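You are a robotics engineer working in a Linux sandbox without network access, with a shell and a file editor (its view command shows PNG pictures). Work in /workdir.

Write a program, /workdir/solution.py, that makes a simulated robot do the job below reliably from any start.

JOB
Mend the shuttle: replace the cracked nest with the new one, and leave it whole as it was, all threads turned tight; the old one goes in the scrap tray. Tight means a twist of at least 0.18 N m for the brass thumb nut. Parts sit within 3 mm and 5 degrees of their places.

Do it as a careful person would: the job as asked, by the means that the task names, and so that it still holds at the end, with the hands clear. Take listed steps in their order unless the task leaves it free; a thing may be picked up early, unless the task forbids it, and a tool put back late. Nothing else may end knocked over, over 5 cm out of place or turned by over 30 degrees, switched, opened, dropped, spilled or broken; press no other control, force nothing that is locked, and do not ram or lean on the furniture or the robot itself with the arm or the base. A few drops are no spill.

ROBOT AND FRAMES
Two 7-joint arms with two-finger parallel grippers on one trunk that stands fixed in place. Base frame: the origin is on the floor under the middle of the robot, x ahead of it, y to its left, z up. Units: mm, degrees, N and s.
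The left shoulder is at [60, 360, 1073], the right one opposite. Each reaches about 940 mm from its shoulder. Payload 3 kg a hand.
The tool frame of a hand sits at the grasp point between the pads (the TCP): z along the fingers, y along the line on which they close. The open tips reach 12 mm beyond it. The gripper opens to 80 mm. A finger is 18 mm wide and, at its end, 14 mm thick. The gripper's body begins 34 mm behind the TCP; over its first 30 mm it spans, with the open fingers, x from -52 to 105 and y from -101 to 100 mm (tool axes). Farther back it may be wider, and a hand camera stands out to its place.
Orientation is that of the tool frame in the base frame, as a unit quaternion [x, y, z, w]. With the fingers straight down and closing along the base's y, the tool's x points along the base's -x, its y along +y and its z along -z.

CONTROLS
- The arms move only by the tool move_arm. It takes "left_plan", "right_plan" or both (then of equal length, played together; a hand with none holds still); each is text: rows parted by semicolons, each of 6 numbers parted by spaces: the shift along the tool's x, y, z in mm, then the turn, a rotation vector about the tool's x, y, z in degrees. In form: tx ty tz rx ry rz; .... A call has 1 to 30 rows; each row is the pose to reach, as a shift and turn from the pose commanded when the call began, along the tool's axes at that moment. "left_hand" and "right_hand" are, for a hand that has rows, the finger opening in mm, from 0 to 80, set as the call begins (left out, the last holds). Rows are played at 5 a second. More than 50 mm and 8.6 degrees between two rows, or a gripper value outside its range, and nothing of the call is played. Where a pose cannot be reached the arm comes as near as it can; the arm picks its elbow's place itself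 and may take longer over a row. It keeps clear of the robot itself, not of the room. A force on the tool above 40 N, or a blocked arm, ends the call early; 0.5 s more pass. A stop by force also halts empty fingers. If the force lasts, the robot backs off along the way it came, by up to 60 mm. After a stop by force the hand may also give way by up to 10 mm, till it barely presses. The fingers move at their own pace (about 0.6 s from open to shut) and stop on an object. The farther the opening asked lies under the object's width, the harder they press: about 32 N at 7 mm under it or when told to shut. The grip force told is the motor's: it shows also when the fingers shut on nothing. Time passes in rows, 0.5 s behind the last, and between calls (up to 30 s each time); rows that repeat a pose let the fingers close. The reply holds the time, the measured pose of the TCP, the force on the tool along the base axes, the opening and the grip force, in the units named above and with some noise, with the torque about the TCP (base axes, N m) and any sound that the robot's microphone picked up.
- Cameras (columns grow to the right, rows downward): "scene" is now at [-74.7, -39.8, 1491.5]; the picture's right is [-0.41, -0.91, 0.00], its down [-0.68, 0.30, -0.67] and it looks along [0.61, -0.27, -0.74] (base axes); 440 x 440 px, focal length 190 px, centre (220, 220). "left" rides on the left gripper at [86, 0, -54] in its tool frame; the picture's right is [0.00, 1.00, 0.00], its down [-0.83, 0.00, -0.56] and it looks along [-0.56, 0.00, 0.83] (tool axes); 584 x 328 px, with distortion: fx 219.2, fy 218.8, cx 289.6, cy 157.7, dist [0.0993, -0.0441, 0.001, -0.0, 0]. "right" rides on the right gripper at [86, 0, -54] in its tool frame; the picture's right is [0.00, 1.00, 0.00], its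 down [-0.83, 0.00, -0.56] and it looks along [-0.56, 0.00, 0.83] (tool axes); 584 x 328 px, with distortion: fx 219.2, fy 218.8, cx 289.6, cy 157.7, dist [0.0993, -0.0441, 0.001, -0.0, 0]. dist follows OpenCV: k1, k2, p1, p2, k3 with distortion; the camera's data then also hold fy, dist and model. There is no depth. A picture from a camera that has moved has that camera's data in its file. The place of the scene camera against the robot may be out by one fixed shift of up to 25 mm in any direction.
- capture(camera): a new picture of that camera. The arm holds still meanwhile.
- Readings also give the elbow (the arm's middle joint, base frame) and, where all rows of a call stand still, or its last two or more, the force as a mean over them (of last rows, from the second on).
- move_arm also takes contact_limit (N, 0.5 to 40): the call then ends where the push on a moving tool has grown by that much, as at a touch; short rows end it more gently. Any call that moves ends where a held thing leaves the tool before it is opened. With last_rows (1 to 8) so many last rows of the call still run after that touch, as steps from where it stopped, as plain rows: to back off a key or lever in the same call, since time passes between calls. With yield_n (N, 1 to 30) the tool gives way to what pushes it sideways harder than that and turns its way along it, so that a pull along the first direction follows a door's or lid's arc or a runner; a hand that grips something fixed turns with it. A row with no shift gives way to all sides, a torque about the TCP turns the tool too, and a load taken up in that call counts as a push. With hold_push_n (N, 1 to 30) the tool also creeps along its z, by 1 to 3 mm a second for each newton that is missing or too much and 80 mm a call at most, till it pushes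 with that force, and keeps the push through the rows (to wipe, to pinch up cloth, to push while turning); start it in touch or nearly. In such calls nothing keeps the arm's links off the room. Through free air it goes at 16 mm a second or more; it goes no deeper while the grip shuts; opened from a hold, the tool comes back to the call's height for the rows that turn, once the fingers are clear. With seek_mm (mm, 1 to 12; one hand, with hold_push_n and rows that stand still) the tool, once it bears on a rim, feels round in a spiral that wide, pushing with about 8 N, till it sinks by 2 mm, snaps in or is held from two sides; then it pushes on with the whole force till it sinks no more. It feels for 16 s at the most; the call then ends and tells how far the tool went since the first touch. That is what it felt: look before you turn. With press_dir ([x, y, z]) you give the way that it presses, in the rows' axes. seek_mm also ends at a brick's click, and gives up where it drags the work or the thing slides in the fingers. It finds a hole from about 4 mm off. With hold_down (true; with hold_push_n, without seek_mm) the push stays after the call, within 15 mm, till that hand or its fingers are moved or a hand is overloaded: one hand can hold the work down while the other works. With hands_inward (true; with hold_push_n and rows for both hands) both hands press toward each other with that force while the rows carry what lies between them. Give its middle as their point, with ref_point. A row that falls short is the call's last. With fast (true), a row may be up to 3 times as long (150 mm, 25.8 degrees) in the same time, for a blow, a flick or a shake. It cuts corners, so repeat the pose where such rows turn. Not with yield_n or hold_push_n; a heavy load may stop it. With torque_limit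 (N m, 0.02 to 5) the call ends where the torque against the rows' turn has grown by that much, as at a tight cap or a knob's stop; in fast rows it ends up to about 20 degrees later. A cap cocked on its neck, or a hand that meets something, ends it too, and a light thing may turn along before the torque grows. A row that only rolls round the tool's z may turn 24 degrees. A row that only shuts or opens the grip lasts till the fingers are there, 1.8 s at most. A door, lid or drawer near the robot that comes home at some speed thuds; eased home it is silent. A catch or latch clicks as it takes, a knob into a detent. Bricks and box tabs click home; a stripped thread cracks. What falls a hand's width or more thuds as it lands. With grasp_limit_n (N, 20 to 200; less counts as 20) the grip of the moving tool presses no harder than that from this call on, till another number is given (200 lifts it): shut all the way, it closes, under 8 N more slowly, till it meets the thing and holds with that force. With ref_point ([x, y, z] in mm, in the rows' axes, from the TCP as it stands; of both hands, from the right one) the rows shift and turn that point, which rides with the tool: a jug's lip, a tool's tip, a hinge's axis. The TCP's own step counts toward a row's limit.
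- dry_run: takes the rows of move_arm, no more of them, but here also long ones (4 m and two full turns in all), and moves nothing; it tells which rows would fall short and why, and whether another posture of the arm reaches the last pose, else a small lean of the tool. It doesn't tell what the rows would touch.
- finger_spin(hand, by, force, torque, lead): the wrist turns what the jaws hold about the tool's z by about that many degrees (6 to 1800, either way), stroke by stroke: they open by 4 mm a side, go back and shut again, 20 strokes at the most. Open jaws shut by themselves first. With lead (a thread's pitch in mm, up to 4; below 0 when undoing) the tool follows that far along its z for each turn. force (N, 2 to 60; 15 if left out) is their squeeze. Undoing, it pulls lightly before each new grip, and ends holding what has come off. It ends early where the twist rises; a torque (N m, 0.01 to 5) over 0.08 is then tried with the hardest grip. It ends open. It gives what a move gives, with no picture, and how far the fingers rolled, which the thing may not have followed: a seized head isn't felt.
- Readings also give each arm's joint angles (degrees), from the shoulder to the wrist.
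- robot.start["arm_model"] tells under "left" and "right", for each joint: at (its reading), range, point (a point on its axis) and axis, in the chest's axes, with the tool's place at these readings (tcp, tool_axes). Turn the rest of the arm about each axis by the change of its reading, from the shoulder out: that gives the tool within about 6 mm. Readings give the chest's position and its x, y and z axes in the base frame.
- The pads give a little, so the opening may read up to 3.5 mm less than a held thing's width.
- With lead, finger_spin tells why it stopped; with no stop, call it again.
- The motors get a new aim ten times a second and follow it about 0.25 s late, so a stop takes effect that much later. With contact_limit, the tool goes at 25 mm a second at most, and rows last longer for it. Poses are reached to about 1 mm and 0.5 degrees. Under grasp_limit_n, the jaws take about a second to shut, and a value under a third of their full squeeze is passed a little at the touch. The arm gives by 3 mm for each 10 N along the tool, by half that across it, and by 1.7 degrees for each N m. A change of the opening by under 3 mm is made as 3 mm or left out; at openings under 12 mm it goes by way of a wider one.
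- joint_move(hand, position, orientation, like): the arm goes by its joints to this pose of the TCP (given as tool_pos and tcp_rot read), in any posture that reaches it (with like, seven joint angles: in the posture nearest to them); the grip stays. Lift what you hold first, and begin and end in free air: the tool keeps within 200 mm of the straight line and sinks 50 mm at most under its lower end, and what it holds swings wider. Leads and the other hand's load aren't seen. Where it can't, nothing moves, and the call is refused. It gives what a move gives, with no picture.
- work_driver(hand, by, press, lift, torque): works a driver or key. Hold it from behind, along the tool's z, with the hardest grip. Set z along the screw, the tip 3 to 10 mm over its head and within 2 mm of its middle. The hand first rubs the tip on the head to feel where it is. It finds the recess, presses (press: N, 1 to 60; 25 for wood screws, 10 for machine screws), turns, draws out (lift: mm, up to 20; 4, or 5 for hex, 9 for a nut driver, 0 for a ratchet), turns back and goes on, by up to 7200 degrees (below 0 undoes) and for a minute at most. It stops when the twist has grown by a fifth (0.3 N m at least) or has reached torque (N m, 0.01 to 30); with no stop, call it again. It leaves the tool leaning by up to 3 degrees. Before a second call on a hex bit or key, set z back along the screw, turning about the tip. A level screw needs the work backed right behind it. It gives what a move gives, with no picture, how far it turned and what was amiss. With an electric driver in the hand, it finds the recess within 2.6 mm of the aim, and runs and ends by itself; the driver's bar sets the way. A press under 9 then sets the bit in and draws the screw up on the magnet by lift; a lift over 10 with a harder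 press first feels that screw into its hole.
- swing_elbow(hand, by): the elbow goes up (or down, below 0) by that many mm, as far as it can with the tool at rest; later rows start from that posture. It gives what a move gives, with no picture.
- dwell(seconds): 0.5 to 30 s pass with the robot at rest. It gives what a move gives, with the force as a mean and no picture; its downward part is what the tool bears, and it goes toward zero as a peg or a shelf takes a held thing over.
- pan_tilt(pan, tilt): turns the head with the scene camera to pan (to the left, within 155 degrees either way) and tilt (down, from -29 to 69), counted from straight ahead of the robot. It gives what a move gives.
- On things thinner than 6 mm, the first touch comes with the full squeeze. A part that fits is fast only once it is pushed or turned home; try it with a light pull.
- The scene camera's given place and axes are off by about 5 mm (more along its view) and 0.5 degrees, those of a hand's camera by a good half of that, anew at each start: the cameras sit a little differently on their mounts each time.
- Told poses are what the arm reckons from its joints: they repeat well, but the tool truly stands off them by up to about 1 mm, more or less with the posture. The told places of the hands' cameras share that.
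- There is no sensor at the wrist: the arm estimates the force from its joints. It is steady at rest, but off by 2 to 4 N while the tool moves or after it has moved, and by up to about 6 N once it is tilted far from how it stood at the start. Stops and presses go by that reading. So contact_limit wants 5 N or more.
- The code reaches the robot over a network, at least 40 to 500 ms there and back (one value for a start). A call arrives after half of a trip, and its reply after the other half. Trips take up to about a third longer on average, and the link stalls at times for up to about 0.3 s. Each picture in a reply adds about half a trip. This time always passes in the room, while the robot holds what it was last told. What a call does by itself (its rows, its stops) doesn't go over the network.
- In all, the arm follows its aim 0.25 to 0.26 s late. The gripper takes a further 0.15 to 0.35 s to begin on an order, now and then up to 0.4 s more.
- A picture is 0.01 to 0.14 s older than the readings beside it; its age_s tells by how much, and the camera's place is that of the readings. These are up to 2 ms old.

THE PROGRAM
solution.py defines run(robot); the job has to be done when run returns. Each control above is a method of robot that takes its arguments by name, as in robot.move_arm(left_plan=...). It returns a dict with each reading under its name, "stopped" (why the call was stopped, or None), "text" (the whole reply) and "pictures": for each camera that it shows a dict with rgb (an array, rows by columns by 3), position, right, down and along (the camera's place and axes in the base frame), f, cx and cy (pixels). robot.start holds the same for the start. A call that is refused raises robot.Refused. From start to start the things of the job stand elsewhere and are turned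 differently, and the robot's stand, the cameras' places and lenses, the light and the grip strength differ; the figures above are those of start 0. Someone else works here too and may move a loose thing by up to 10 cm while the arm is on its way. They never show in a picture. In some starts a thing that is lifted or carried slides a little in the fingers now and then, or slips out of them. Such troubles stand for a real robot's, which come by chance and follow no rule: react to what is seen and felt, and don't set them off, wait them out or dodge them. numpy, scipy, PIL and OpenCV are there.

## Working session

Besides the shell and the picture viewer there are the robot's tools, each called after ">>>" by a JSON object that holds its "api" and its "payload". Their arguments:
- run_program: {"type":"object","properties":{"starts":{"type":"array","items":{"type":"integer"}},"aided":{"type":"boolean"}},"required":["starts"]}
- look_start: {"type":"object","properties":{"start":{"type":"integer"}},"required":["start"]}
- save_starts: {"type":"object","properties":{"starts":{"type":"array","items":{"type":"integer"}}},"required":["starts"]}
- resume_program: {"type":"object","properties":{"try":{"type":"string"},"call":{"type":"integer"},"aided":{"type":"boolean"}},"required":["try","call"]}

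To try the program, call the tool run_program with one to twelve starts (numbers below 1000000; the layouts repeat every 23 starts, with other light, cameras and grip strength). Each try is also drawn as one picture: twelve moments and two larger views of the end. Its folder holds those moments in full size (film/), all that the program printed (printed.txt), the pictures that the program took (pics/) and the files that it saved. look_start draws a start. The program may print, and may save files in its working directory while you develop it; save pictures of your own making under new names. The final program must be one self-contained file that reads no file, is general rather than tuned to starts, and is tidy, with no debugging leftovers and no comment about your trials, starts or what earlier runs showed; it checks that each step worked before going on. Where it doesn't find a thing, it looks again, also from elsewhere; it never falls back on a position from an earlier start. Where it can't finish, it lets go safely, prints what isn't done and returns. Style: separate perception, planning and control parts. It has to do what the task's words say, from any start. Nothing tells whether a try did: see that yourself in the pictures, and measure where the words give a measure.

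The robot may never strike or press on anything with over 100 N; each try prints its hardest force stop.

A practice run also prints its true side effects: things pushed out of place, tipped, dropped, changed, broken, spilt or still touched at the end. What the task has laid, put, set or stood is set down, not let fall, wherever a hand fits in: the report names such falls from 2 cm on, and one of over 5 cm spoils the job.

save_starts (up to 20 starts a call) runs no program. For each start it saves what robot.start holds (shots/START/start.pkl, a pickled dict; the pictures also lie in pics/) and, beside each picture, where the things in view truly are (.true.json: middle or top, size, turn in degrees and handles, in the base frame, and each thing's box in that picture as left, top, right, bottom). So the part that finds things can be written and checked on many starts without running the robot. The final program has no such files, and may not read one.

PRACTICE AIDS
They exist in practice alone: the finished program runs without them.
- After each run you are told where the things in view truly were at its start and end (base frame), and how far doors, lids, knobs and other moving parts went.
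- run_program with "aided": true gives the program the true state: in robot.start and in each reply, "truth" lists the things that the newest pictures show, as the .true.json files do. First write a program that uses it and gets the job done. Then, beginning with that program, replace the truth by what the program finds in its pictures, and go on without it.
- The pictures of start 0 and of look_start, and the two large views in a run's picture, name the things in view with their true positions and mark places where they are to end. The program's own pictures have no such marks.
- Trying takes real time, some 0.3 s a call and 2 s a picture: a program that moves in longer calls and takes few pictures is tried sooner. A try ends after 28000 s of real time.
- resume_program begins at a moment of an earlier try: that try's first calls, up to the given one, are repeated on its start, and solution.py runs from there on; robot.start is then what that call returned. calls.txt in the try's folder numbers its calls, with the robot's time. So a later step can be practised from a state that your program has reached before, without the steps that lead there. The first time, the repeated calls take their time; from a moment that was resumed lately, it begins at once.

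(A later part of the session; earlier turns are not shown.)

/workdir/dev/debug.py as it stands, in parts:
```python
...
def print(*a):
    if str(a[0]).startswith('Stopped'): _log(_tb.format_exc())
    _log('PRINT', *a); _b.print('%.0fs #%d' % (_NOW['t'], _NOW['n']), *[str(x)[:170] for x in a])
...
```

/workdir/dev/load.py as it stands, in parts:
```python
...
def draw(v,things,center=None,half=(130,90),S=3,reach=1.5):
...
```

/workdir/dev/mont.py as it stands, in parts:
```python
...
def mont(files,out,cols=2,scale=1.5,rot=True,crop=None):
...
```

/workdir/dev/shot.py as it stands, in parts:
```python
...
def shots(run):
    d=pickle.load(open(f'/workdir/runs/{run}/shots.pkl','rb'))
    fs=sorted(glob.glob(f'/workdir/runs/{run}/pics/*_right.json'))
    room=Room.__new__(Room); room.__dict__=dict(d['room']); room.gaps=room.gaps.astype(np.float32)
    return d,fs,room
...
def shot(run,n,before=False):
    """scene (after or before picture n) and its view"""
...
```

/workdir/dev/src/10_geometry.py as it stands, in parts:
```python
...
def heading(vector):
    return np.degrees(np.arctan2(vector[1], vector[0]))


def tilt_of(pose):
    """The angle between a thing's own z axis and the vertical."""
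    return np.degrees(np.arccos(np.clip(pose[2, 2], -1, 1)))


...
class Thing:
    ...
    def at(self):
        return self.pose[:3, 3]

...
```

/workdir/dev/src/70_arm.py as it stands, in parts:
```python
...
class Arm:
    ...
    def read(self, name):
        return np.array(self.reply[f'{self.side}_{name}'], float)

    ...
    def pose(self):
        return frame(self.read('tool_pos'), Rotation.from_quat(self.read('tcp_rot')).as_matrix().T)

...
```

>>> {"api": "run_program", "payload": {"starts": [23,24,25,26,28,29,31,32], "aided": true}}

```text
start 23: the program ran to its end; ended at 546 s after 256 calls; force stops 0; side effects: none; picture: runs/026_start23/film.png
truly, at the start (base frame, mm): new nest middle [642.0, -404.0, 732.0], turned 47.0 degrees; brass thumb nut middle [770.0, -207.0, 765.0], turned -90.0 degrees; brass thumb nut middle [770.0, -283.0, 765.0], turned -90.0 degrees; cracked nest middle [770.0, -245.0, 744.0], turned -90.0 degrees; scrap tray top [716.0, 1.0, 724.0], turned -91.0 degrees; power lever middle [772.0, 257.0, 811.0], turned to -22.0 degrees (shut -22.0, open 22.0); white plug middle [651.0, 142.0, 726.0], turned -180.0 degrees; white plug middle [605.0, 142.0, 726.0], turned 180.0 degrees; scrap tray middle [716.0, 1.0, 740.0], turned -91.0 degrees; white test lead middle [628.0, 259.0, 722.0]; green test lead middle [791.0, 106.0, 722.0]; green plug middle [908.0, 129.0, 726.0], turned -90.0 degrees
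truly, at the end (base frame, mm): new nest middle [770.0, -245.0, 744.0], turned 89.0 degrees; brass thumb nut middle [770.0, -207.0, 765.0], turned 78.0 degrees; brass thumb nut middle [653.0, -256.0, 729.0], turned 35.0 degrees; cracked nest middle [673.0, -258.0, 742.0], turned -96.0 degrees; scrap tray top [716.0, 1.0, 724.0], turned -91.0 degrees; scrap tray middle [716.0, 1.0, 740.0], turned -91.0 degrees; white test lead middle [628.0, 259.0, 722.0]; white plug middle [605.0, 142.0, 726.0], turned 180.0 degrees; power lever middle [772.0, 257.0, 811.0], turned to -22.0 degrees (shut -22.0, open 22.0); white plug middle [651.0, 142.0, 726.0], turned -180.0 degrees; green test lead middle [791.0, 106.0, 722.0]; leaflet middle [1034.0, -202.0, 853.0], turned -72.0 degrees
truly, parts that move: power lever turns from -22 (shut) to 22 (open) degrees: -22 at the start, -22 to -22 on the way, -22 at the end
226s #120 Trouble: the old nest slipped out of the fingers
244s #129 Trouble: there is no room to grasp the first nut
244s #129 Trouble: there is no room to grasp the first nut
244s #129 Trouble: there is no room to grasp the first nut
244s #129 Trouble: there is no room to grasp the first nut
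244s #129 Trouble: there is no room to grasp the first nut
244s #129 Trouble: there is no room to grasp the first nut
244s #129 Trouble: there is no room to grasp the first nut
244s #129 Trouble: there is no room to grasp the first nut
244s #129 Trouble: there is no room to grasp the old nest
244s #129 Trouble: there is no room to grasp the old nest
244s #129 Trouble: there is no room to grasp the old nest
244s #129 Trouble: there is no room to grasp the old nest
244s #129 Trouble: there is no room to grasp the old nest
244s #129 Trouble: there is no room to grasp the old nest
244s #129 Trouble: there is no room to grasp the old nest
295s #144 Trouble: the new nest slipped out of the fingers
350s #170 Trouble: there is no room to grasp the first nut
350s #170 Trouble: there is no room to grasp the first nut
350s #170 Trouble: there is no room to grasp the first nut
350s #170 Trouble: there is no room to grasp the first nut
350s #170 Trouble: there is no room to grasp the first nut
350s #170 Trouble: there is no room to grasp the first nut
350s #170 Trouble: there is no room to grasp the first nut
350s #170 Trouble: there is no room to grasp the first nut
546s #256 Not done: the old nest is not in the scrap tray; the first nut is not tight on the new nest

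start 24: the program ran to its end; ended at 542 s after 294 calls; force stops 0; side effects: none; picture: runs/026_start24/film.png
truly, at the start (base frame, mm): new nest middle [824.0, -380.0, 732.0], turned 61.0 degrees; brass thumb nut middle [770.0, -207.0, 765.0], turned -90.0 degrees; brass thumb nut middle [770.0, -283.0, 765.0], turned -90.0 degrees; cracked nest middle [770.0, -245.0, 744.0], turned -90.0 degrees; scrap tray top [695.0, -41.0, 724.0], turned -89.0 degrees; white plug middle [605.0, 142.0, 726.0], turned 180.0 degrees; white plug middle [651.0, 142.0, 726.0], turned -180.0 degrees; scrap tray middle [695.0, -41.0, 740.0], turned -89.0 degrees; white test lead middle [628.0, 259.0, 722.0]; power lever middle [772.0, 257.0, 811.0], turned to -22.0 degrees (shut -22.0, open 22.0); green test lead middle [791.0, 106.0, 722.0]
truly, at the end (base frame, mm): new nest middle [770.0, -245.0, 744.0], turned 91.0 degrees; brass thumb nut middle [770.0, -207.0, 765.0], turned 23.0 degrees; brass thumb nut middle [770.0, -283.0, 765.0], turned 22.0 degrees; cracked nest middle [684.0, -40.0, 736.0], turned -180.0 degrees; scrap tray top [695.0, -40.0, 724.0], turned -90.0 degrees; scrap tray middle [695.0, -40.0, 740.0], turned -90.0 degrees; white test lead middle [628.0, 259.0, 722.0]; white plug middle [605.0, 142.0, 726.0], turned 180.0 degrees; power lever middle [772.0, 257.0, 811.0], turned to -22.0 degrees (shut -22.0, open 22.0); white plug middle [651.0, 142.0, 726.0], turned -180.0 degrees; green test lead middle [791.0, 106.0, 722.0]
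truly, parts that move: power lever turns from -22 (shut) to 22 (open) degrees: -22 at the start, -22 to -22 on the way, -22 at the end
219s #121 Trouble: the old nest slipped out of the fingers
270s #153 Trouble: the new nest slipped out of the fingers
542s #294 The shuttle is mended.

start 25: the program ran to its end; ended at 649 s after 354 calls; force stops 0; side effects: none; picture: runs/026_start25/film.png
truly, at the start (base frame, mm): new nest middle [692.0, -368.0, 732.0], turned -85.0 degrees; brass thumb nut middle [770.0, -207.0, 765.0], turned -90.0 degrees; brass thumb nut middle [770.0, -283.0, 765.0], turned -90.0 degrees; cracked nest middle [770.0, -245.0, 744.0], turned -90.0 degrees; scrap tray top [750.0, -14.0, 724.0], turned -90.0 degrees; white plug middle [605.0, 142.0, 726.0], turned 180.0 degrees; white plug middle [651.0, 142.0, 726.0], turned -180.0 degrees
truly, at the end (base frame, mm): new nest middle [771.0, -245.0, 744.0], turned 90.0 degrees; brass thumb nut middle [770.0, -207.0, 765.0], turned 150.0 degrees; brass thumb nut middle [770.0, -283.0, 765.0], turned 69.0 degrees; cracked nest middle [758.0, -17.0, 736.0], turned 180.0 degrees; scrap tray top [750.0, -14.0, 724.0], turned -90.0 degrees; scrap tray middle [750.0, -14.0, 740.0], turned -90.0 degrees; white test lead middle [628.0, 259.0, 722.0]; white plug middle [605.0, 142.0, 726.0], turned 180.0 degrees; power lever middle [772.0, 257.0, 811.0], turned to -22.0 degrees (shut -22.0, open 22.0); white plug middle [651.0, 142.0, 726.0], turned -180.0 degrees; green test lead middle [791.0, 106.0, 722.0]; leaflet middle [1028.0, -219.0, 853.0], turned -76.0 degrees
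truly, parts that move: power lever turns from -22 (shut) to 22 (open) degrees: -22 at the start, -22 to -22 on the way, -22 at the end
229s #122 Trouble: the old nest slipped out of the fingers
252s #138 Trouble: the new nest slipped out of the fingers
302s #171 Trouble: the first nut slipped out of the fingers
432s #242 Trouble: the second nut slipped out of the fingers
479s #265 Trouble: the second nut is not where it was
649s #354 The shuttle is mended.

start 26: the program ran to its end; ended at 347 s after 156 calls; force stops 0; side effects: none; picture: runs/026_start26/film.png
truly, at the start (base frame, mm): new nest middle [650.0, -316.0, 732.0], turned 109.0 degrees; brass thumb nut middle [770.0, -257.0, 765.0], turned -90.0 degrees; brass thumb nut middle [770.0, -333.0, 765.0], turned -90.0 degrees; cracked nest middle [770.0, -295.0, 744.0], turned -90.0 degrees; scrap tray top [715.0, -65.0, 724.0], turned -85.0 degrees; power lever middle [772.0, 207.0, 811.0], turned to -22.0 degrees (shut -22.0, open 22.0); white plug middle [651.0, 92.0, 726.0], turned -180.0 degrees; scrap tray middle [715.0, -65.0, 740.0], turned -85.0 degrees; white plug middle [605.0, 92.0, 726.0], turned 180.0 degrees; green test lead middle [791.0, 56.0, 722.0]; white test lead middle [628.0, 209.0, 722.0]; green plug middle [908.0, 33.0, 726.0], turned -90.0 degrees; green plug middle [908.0, 79.0, 726.0], turned -90.0 degrees
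truly, at the end (base frame, mm): new nest middle [649.0, -316.0, 732.0], turned 108.0 degrees; brass thumb nut middle [638.0, -200.0, 729.0], turned 2.0 degrees; brass thumb nut middle [764.0, -451.0, 729.0], turned 95.0 degrees; cracked nest middle [690.0, -300.0, 743.0], turned -77.0 degrees; scrap tray top [715.0, -65.0, 724.0], turned -85.0 degrees; scrap tray middle [715.0, -65.0, 740.0], turned -85.0 degrees; white test lead middle [628.0, 209.0, 722.0]; white plug middle [651.0, 92.0, 726.0], turned -180.0 degrees; white plug middle [605.0, 92.0, 726.0], turned 180.0 degrees; power lever middle [772.0, 207.0, 811.0], turned to -22.0 degrees (shut -22.0, open 22.0); green test lead middle [791.0, 56.0, 722.0]; green plug middle [908.0, 33.0, 726.0], turned -90.0 degrees; leaflet middle [1043.0, -235.0, 853.0], turned -109.0 degrees
truly, parts that move: power lever turns from -22 (shut) to 22 (open) degrees: -22 at the start, -22 to -22 on the way, -22 at the end
219s #116 Trouble: the old nest slipped out of the fingers
315s #155 Trouble: there is no room to grasp the old nest
315s #155 Trouble: there is no room to grasp the old nest
315s #155 Trouble: there is no room to grasp the old nest
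315s #155 Trouble: there is no room to grasp the old nest
315s #155 Trouble: there is no room to grasp the old nest
315s #155 Trouble: there is no room to grasp the old nest
315s #155 Trouble: there is no room to grasp the old nest
315s #155 Trouble: there is no room to grasp the new nest
315s #155 Trouble: there is no room to grasp the new nest
315s #155 Trouble: there is no room to grasp the new nest
315s #155 Trouble: there is no room to grasp the new nest
315s #155 Trouble: there is no room to grasp the new nest
315s #155 Trouble: there is no room to grasp the new nest
315s #155 Trouble: there is no room to grasp the new nest
315s #155 Trouble: there is no room to grasp the new nest
347s #156 Not done: the old nest is not in the scrap tray; the new nest is not on the shuttle; the first nut is not tight on the new nest; the second nut is not tight on the new ne

start 28: the program ran to its end; ended at 327 s after 166 calls; force stops 0; side effects: none; picture: runs/026_start28/film.png
truly, at the start (base frame, mm): new nest middle [743.0, -422.0, 732.0], turned 33.0 degrees; brass thumb nut middle [770.0, -207.0, 765.0], turned -90.0 degrees; brass thumb nut middle [770.0, -283.0, 765.0], turned -90.0 degrees; cracked nest middle [770.0, -245.0, 744.0], turned -90.0 degrees; scrap tray top [682.0, -30.0, 724.0], turned -103.0 degrees; white plug middle [605.0, 142.0, 726.0], turned 180.0 degrees; white plug middle [651.0, 142.0, 726.0], turned -180.0 degrees
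truly, at the end (base frame, mm): new nest middle [684.0, -254.0, 741.0], turned 109.0 degrees; brass thumb nut middle [599.0, -255.0, 729.0], turned 61.0 degrees; brass thumb nut middle [656.0, -274.0, 729.0], turned 92.0 degrees; cracked nest middle [681.0, -30.0, 736.0], turned -13.0 degrees; scrap tray top [682.0, -30.0, 724.0], turned -103.0 degrees; scrap tray middle [682.0, -30.0, 740.0], turned -103.0 degrees; white test lead middle [628.0, 259.0, 722.0]; white plug middle [605.0, 142.0, 726.0], turned 180.0 degrees; power lever middle [772.0, 257.0, 811.0], turned to -22.0 degrees (shut -22.0, open 22.0); white plug middle [651.0, 142.0, 726.0], turned -180.0 degrees; green test lead middle [791.0, 106.0, 722.0]
truly, parts that move: power lever turns from -22 (shut) to 22 (open) degrees: -22 at the start, -22 to -22 on the way, -22 at the end
221s #123 Trouble: the old nest slipped out of the fingers
277s #156 Trouble: the new nest slipped out of the fingers
295s #165 Trouble: there is no room to grasp the first nut
295s #165 Trouble: there is no room to grasp the first nut
295s #165 Trouble: there is no room to grasp the first nut
295s #165 Trouble: there is no room to grasp the first nut
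295s #165 Trouble: there is no room to grasp the first nut
295s #165 Trouble: there is no room to grasp the first nut
295s #165 Trouble: there is no room to grasp the first nut
295s #165 Trouble: there is no room to grasp the first nut
295s #165 Trouble: there is no room to grasp the new nest
295s #165 Trouble: there is no room to grasp the new nest
295s #165 Trouble: there is no room to grasp the new nest
295s #165 Trouble: there is no room to grasp the new nest
295s #165 Trouble: there is no room to grasp the new nest
295s #165 Trouble: there is no room to grasp the new nest
295s #165 Trouble: there is no room to grasp the new nest
327s #166 Not done: the new nest is not on the shuttle; the first nut is not tight on the new nest; the second nut is not tight on the new nest

start 29: the program ran to its end; ended at 510 s after 290 calls; force stops 0; side effects: none; picture: runs/026_start29/film.png
truly, at the start (base frame, mm): new nest middle [661.0, -352.0, 732.0], turned 17.0 degrees; brass thumb nut middle [770.0, -257.0, 765.0], turned -90.0 degrees; brass thumb nut middle [770.0, -333.0, 765.0], turned -90.0 degrees; cracked nest middle [770.0, -295.0, 744.0], turned -90.0 degrees; scrap tray top [723.0, -58.0, 724.0], turned -97.0 degrees; power lever middle [772.0, 207.0, 811.0], turned to -22.0 degrees (shut -22.0, open 22.0); white plug middle [605.0, 92.0, 726.0], turned 180.0 degrees; white plug middle [651.0, 92.0, 726.0], turned -180.0 degrees; scrap tray middle [723.0, -58.0, 740.0], turned -97.0 degrees; green test lead middle [791.0, 56.0, 722.0]; white test lead middle [628.0, 209.0, 722.0]; green plug middle [908.0, 33.0, 726.0], turned -90.0 degrees
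truly, at the end (base frame, mm): new nest middle [661.0, -352.0, 732.0], turned 17.0 degrees; brass thumb nut middle [637.0, -250.0, 731.0], turned 63.0 degrees; brass thumb nut middle [764.0, -433.0, 729.0], turned 92.0 degrees; cracked nest middle [637.0, -222.0, 745.0], turned -90.0 degrees; scrap tray top [723.0, -58.0, 724.0], turned -97.0 degrees; scrap tray middle [723.0, -58.0, 740.0], turned -97.0 degrees; white test lead middle [628.0, 209.0, 722.0]; white plug middle [651.0, 92.0, 726.0], turned -180.0 degrees; white plug middle [605.0, 92.0, 726.0], turned 180.0 degrees; power lever middle [772.0, 207.0, 811.0], turned to -22.0 degrees (shut -22.0, open 22.0); green test lead middle [791.0, 56.0, 722.0]; green plug middle [908.0, 33.0, 726.0], turned -90.0 degrees
truly, parts that move: power lever turns from -22 (shut) to 22 (open) degrees: -22 at the start, -22 to -22 on the way, -22 at the end
232s #121 Trouble: the old nest slipped out of the fingers
352s #182 Trouble: the second nut cannot be found
457s #240 Trouble: the second nut cannot be found
462s #242 Trouble: the second nut is not where it was
463s #244 Trouble: the second nut is not where it was
465s #246 Trouble: the second nut is not where it was
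467s #248 Trouble: the second nut is not where it was
468s #250 Trouble: the second nut is not where it was
470s #252 Trouble: the second nut is not where it was
472s #254 Trouble: the second nut is not where it was
476s #256 Trouble: the second nut is not where it was
480s #260 Trouble: the second nut is not where it was
484s #264 Trouble: the second nut is not where it was
488s #268 Trouble: the second nut is not where it was
492s #272 Trouble: the second nut is not where it was
495s #276 Trouble: the second nut is not where it was
499s #280 Trouble: the second nut is not where it was
503s #284 Trouble: the second nut is not where it was
510s #290 Not done: the old nest is not in the scrap tray; the new nest is not on the shuttle; the first nut is not tight on the new nest; the second nut is not tight on the new ne

start 31: the program ran to its end; ended at 492 s after 224 calls; force stops 0; side effects: none; picture: runs/026_start31/film.png
truly, at the start (base frame, mm): new nest middle [661.0, -398.0, 732.0], turned -57.0 degrees; brass thumb nut middle [770.0, -207.0, 765.0], turned -90.0 degrees; brass thumb nut middle [770.0, -283.0, 765.0], turned -90.0 degrees; cracked nest middle [770.0, -245.0, 744.0], turned -90.0 degrees; scrap tray top [701.0, -5.0, 724.0], turned -86.0 degrees; white plug middle [605.0, 142.0, 726.0], turned 180.0 degrees; white plug middle [651.0, 142.0, 726.0], turned -180.0 degrees
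truly, at the end (base frame, mm): new nest middle [770.0, -244.0, 744.0], turned -90.0 degrees; brass thumb nut middle [770.0, -207.0, 765.0], turned -18.0 degrees; brass thumb nut middle [661.0, -257.0, 732.0], turned 39.0 degrees; cracked nest middle [686.0, -265.0, 741.0], turned -95.0 degrees; scrap tray top [701.0, -5.0, 724.0], turned -86.0 degrees; scrap tray middle [701.0, -5.0, 740.0], turned -86.0 degrees; white test lead middle [628.0, 259.0, 722.0]; white plug middle [605.0, 142.0, 726.0], turned 180.0 degrees; power lever middle [772.0, 257.0, 811.0], turned to -22.0 degrees (shut -22.0, open 22.0); white plug middle [651.0, 142.0, 726.0], turned -180.0 degrees; green test lead middle [791.0, 106.0, 722.0]
truly, parts that move: power lever turns from -22 (shut) to 22 (open) degrees: -22 at the start, -22 to -22 on the way, -22 at the end
232s #122 Trouble: the old nest slipped out of the fingers
251s #131 Trouble: there is no room to grasp the first nut
251s #131 Trouble: there is no room to grasp the first nut
251s #131 Trouble: there is no room to grasp the first nut
251s #131 Trouble: there is no room to grasp the first nut
251s #131 Trouble: there is no room to grasp the first nut
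251s #131 Trouble: there is no room to grasp the first nut
251s #131 Trouble: there is no room to grasp the first nut
251s #131 Trouble: there is no room to grasp the first nut
251s #131 Trouble: there is no room to grasp the old nest
251s #131 Trouble: there is no room to grasp the old nest
251s #131 Trouble: there is no room to grasp the old nest
251s #131 Trouble: there is no room to grasp the old nest
251s #131 Trouble: there is no room to grasp the old nest
251s #131 Trouble: there is no room to grasp the old nest
251s #131 Trouble: there is no room to grasp the old nest
304s #145 Trouble: the new nest slipped out of the fingers
344s #166 Trouble: there is no room to grasp the first nut
344s #166 Trouble: there is no room to grasp the first nut
344s #166 Trouble: there is no room to grasp the first nut
344s #166 Trouble: there is no room to grasp the first nut
344s #166 Trouble: there is no room to grasp the first nut
344s #166 Trouble: there is no room to grasp the first nut
344s #166 Trouble: there is no room to grasp the first nut
344s #166 Trouble: there is no room to grasp the first nut
492s #224 Not done: the old nest is not in the scrap tray; the first nut is not tight on the new nest

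start 32: the program ran to its end; ended at 810 s after 375 calls; force stops 1, the hardest at 40 N; side effects: none; picture: runs/026_start32/film.png
truly, at the start (base frame, mm): new nest middle [694.0, -470.0, 732.0], turned 29.0 degrees; brass thumb nut middle [770.0, -207.0, 765.0], turned -90.0 degrees; brass thumb nut middle [770.0, -283.0, 765.0], turned -90.0 degrees; cracked nest middle [770.0, -245.0, 744.0], turned -90.0 degrees; scrap tray top [703.0, -32.0, 724.0], turned -70.0 degrees; scrap tray middle [703.0, -32.0, 740.0], turned -70.0 degrees; white plug middle [605.0, 142.0, 726.0], turned 180.0 degrees; white plug middle [651.0, 142.0, 726.0], turned -180.0 degrees; power lever middle [772.0, 257.0, 811.0], turned to -22.0 degrees (shut -22.0, open 22.0); green test lead middle [791.0, 106.0, 722.0]; white test lead middle [628.0, 259.0, 722.0]
truly, at the end (base frame, mm): new nest middle [769.0, -245.0, 744.0], turned 90.0 degrees; brass thumb nut middle [632.0, -173.0, 729.0], turned 76.0 degrees; brass thumb nut middle [770.0, -283.0, 765.0], turned -17.0 degrees; cracked nest middle [636.0, -215.0, 741.0], turned -137.0 degrees; scrap tray top [703.0, -32.0, 724.0], turned -70.0 degrees; scrap tray middle [703.0, -32.0, 740.0], turned -70.0 degrees; white test lead middle [628.0, 259.0, 722.0]; white plug middle [605.0, 142.0, 726.0], turned 180.0 degrees; power lever middle [772.0, 257.0, 811.0], turned to -22.0 degrees (shut -22.0, open 22.0); white plug middle [651.0, 142.0, 726.0], turned -180.0 degrees; green test lead middle [791.0, 106.0, 722.0]; leaflet middle [1022.0, -214.0, 853.0], turned -79.0 degrees
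truly, parts that move: power lever turns from -22 (shut) to 22 (open) degrees: -22 at the start, -22 to -22 on the way, -22 at the end
116s #55 Trouble: the first nut slipped out of the fingers
156s #75 Trouble: the first nut slipped out of the fingers
338s #163 Trouble: the old nest slipped out of the fingers
390s #187 Trouble: there is no room to grasp the second nut
397s #188 Trouble: there is no room to grasp the second nut
403s #189 Trouble: there is no room to grasp the second nut
409s #190 Trouble: there is no room to grasp the second nut
415s #191 Trouble: there is no room to grasp the second nut
421s #192 Trouble: there is no room to grasp the second nut
428s #193 Trouble: there is no room to grasp the second nut
434s #194 Trouble: there is no room to grasp the second nut
439s #195 Trouble: there is no room to grasp the old nest
440s #196 Trouble: there is no room to grasp the old nest
441s #197 Trouble: there is no room to grasp the old nest
442s #198 Trouble: there is no room to grasp the old nest
443s #199 Trouble: there is no room to grasp the old nest
444s #200 Trouble: there is no room to grasp the old nest
445s #201 Trouble: there is no room to grasp the old nest
499s #232 Trouble: the new nest slipped out of the fingers
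777s #374 Trouble: there is no room to grasp the second nut
777s #374 Trouble: there is no room to grasp the second nut
777s #374 Trouble: there is no room to grasp the second nut
777s #374 Trouble: there is no room to grasp the second nut
777s #374 Trouble: there is no room to grasp the second nut
777s #374 Trouble: there is no room to grasp the second nut
777s #374 Trouble: there is no room to grasp the second nut
777s #374 Trouble: there is no room to grasp the second nut
810s #375 Not done: the old nest is not in the scrap tray; the second nut is not tight on the new nest
```

```bash
cd /workdir && cat > tmp/t26.py <<'E'
exec(open('/workdir/dev/shot.py').read())
ims=[]
for run,n in (('026_start23',129),('026_start26',155),('026_start28',165),('026_start29',130),('026_start31',131),('026_start32',187)):
    d,_,_=shots(run); n=max(s['n'] for s in d['shots'] if s['n']<=n); sc,v=shot(run,n)
    print(run,n,{k:(t.at.round(1).tolist(),round(heading(t.pose[:,0])),round(tilt_of(t.pose)),t.pose[2,:2].round(2).tolist()) for k,t in sc.parts.items() if k!='tray'},list(sc.missing))
    ims.append(draw(v,list(sc.parts.values()),S=2))
mont(ims,'tmp/m0.png',cols=2,scale=.7,rot=False)
E
python tmp/t26.py; grep -h INJECT runs/026_*/log.txt
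```

```text
026_start23 129 {'new nest': ([642.5, -404.8, 731.7], 48, 0, [0.0, -0.0]), 'first nut': ([652.6, -257.9, 731.6], 106, 0, [-0.0, -0.0]), 'second nut': ([637.8, -167.6, 731.6], 46, 0, [0.0, -0.0])} ['old nest']
026_start26 155 {'new nest': ([649.5, -317.2, 730.6], 108, 0, [0.0, -0.0]), 'first nut': ([763.9, -452.6, 730.5], 116, 0, [-0.0, 0.0]), 'second nut': ([638.4, -201.0, 730.5], 64, 0, [-0.0, 0.0])} ['old nest']
026_start28 165 {'first nut': ([656.3, -275.0, 731.6], -176, 0, [0.0, -0.0]), 'second nut': ([598.8, -255.2, 731.6], 176, 0, [0.0, 0.0]), 'old nest': ([681.4, -29.7, 735.7], -13, 0, [-0.0, -0.0])} ['new nest']
026_start29 130 {'new nest': ([661.0, -351.7, 731.9], 17, 0, [0.0, -0.0]), 'first nut': ([762.9, -432.6, 731.8], 130, 0, [0.0, -0.0])} ['old nest', 'second nut']
026_start31 131 {'new nest': ([661.0, -398.3, 732.2], 123, 0, [0.0, 0.0]), 'first nut': ([662.9, -256.9, 732.1], 18, 0, [-0.0, -0.0]), 'second nut': ([638.3, -167.9, 732.1], 44, 0, [-0.0, -0.0])} ['old nest']
026_start32 187 {'new nest': ([694.1, -470.5, 731.9], 29, 0, [0.0, -0.0]), 'second nut': ([632.5, -173.6, 731.8], 52, 0, [0.0, -0.0]), 'old nest': ([636.1, -215.1, 740.6], 43, 32, [0.0, 0.53]), 'first nut': ([656.5, -328.9, 731.8], -41, 0, [-0.0, -0.0])} []
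 221.1 #116 INJECT old nest 2 30 [ 730.7 -250.2  806.4]
 291.0 #140 INJECT new nest 2 13 [ 667.9 -372.6  806.8]
 214.5 #117 INJECT old nest 16 30 [ 616.5 -152.7  805.3]
 265.6 #149 INJECT new nest 20 23 [ 730.3 -249.7  805.2]
 224.8 #118 INJECT old nest 28 31 [753.6 -15.1 807.9]
 247.7 #134 INJECT new nest 7 33 [ 658.8 -349.5  792.2]
 215.0 #112 INJECT old nest 5 28 [ 676.3 -304.2  805.9]
 217.2 #119 INJECT old nest 1 29 [ 750.  -248.1  806.5]
 273.0 #152 INJECT new nest 15 22 [ 651.7 -264.6  805.4]
 227.6 #117 INJECT old nest 10 41 [ 641.9 -248.   807.4]
 227.3 #118 INJECT old nest 4 29 [ 690.6 -257.3  807.7]
 299.2 #141 INJECT new nest 18 22 [ 763.9 -252.4  808. ]
 332.5 #159 INJECT old nest 8 26 [ 645.6 -243.4  806.2]
 494.4 #228 INJECT new nest 5 19 [ 659.9 -385.8  790.4]
```

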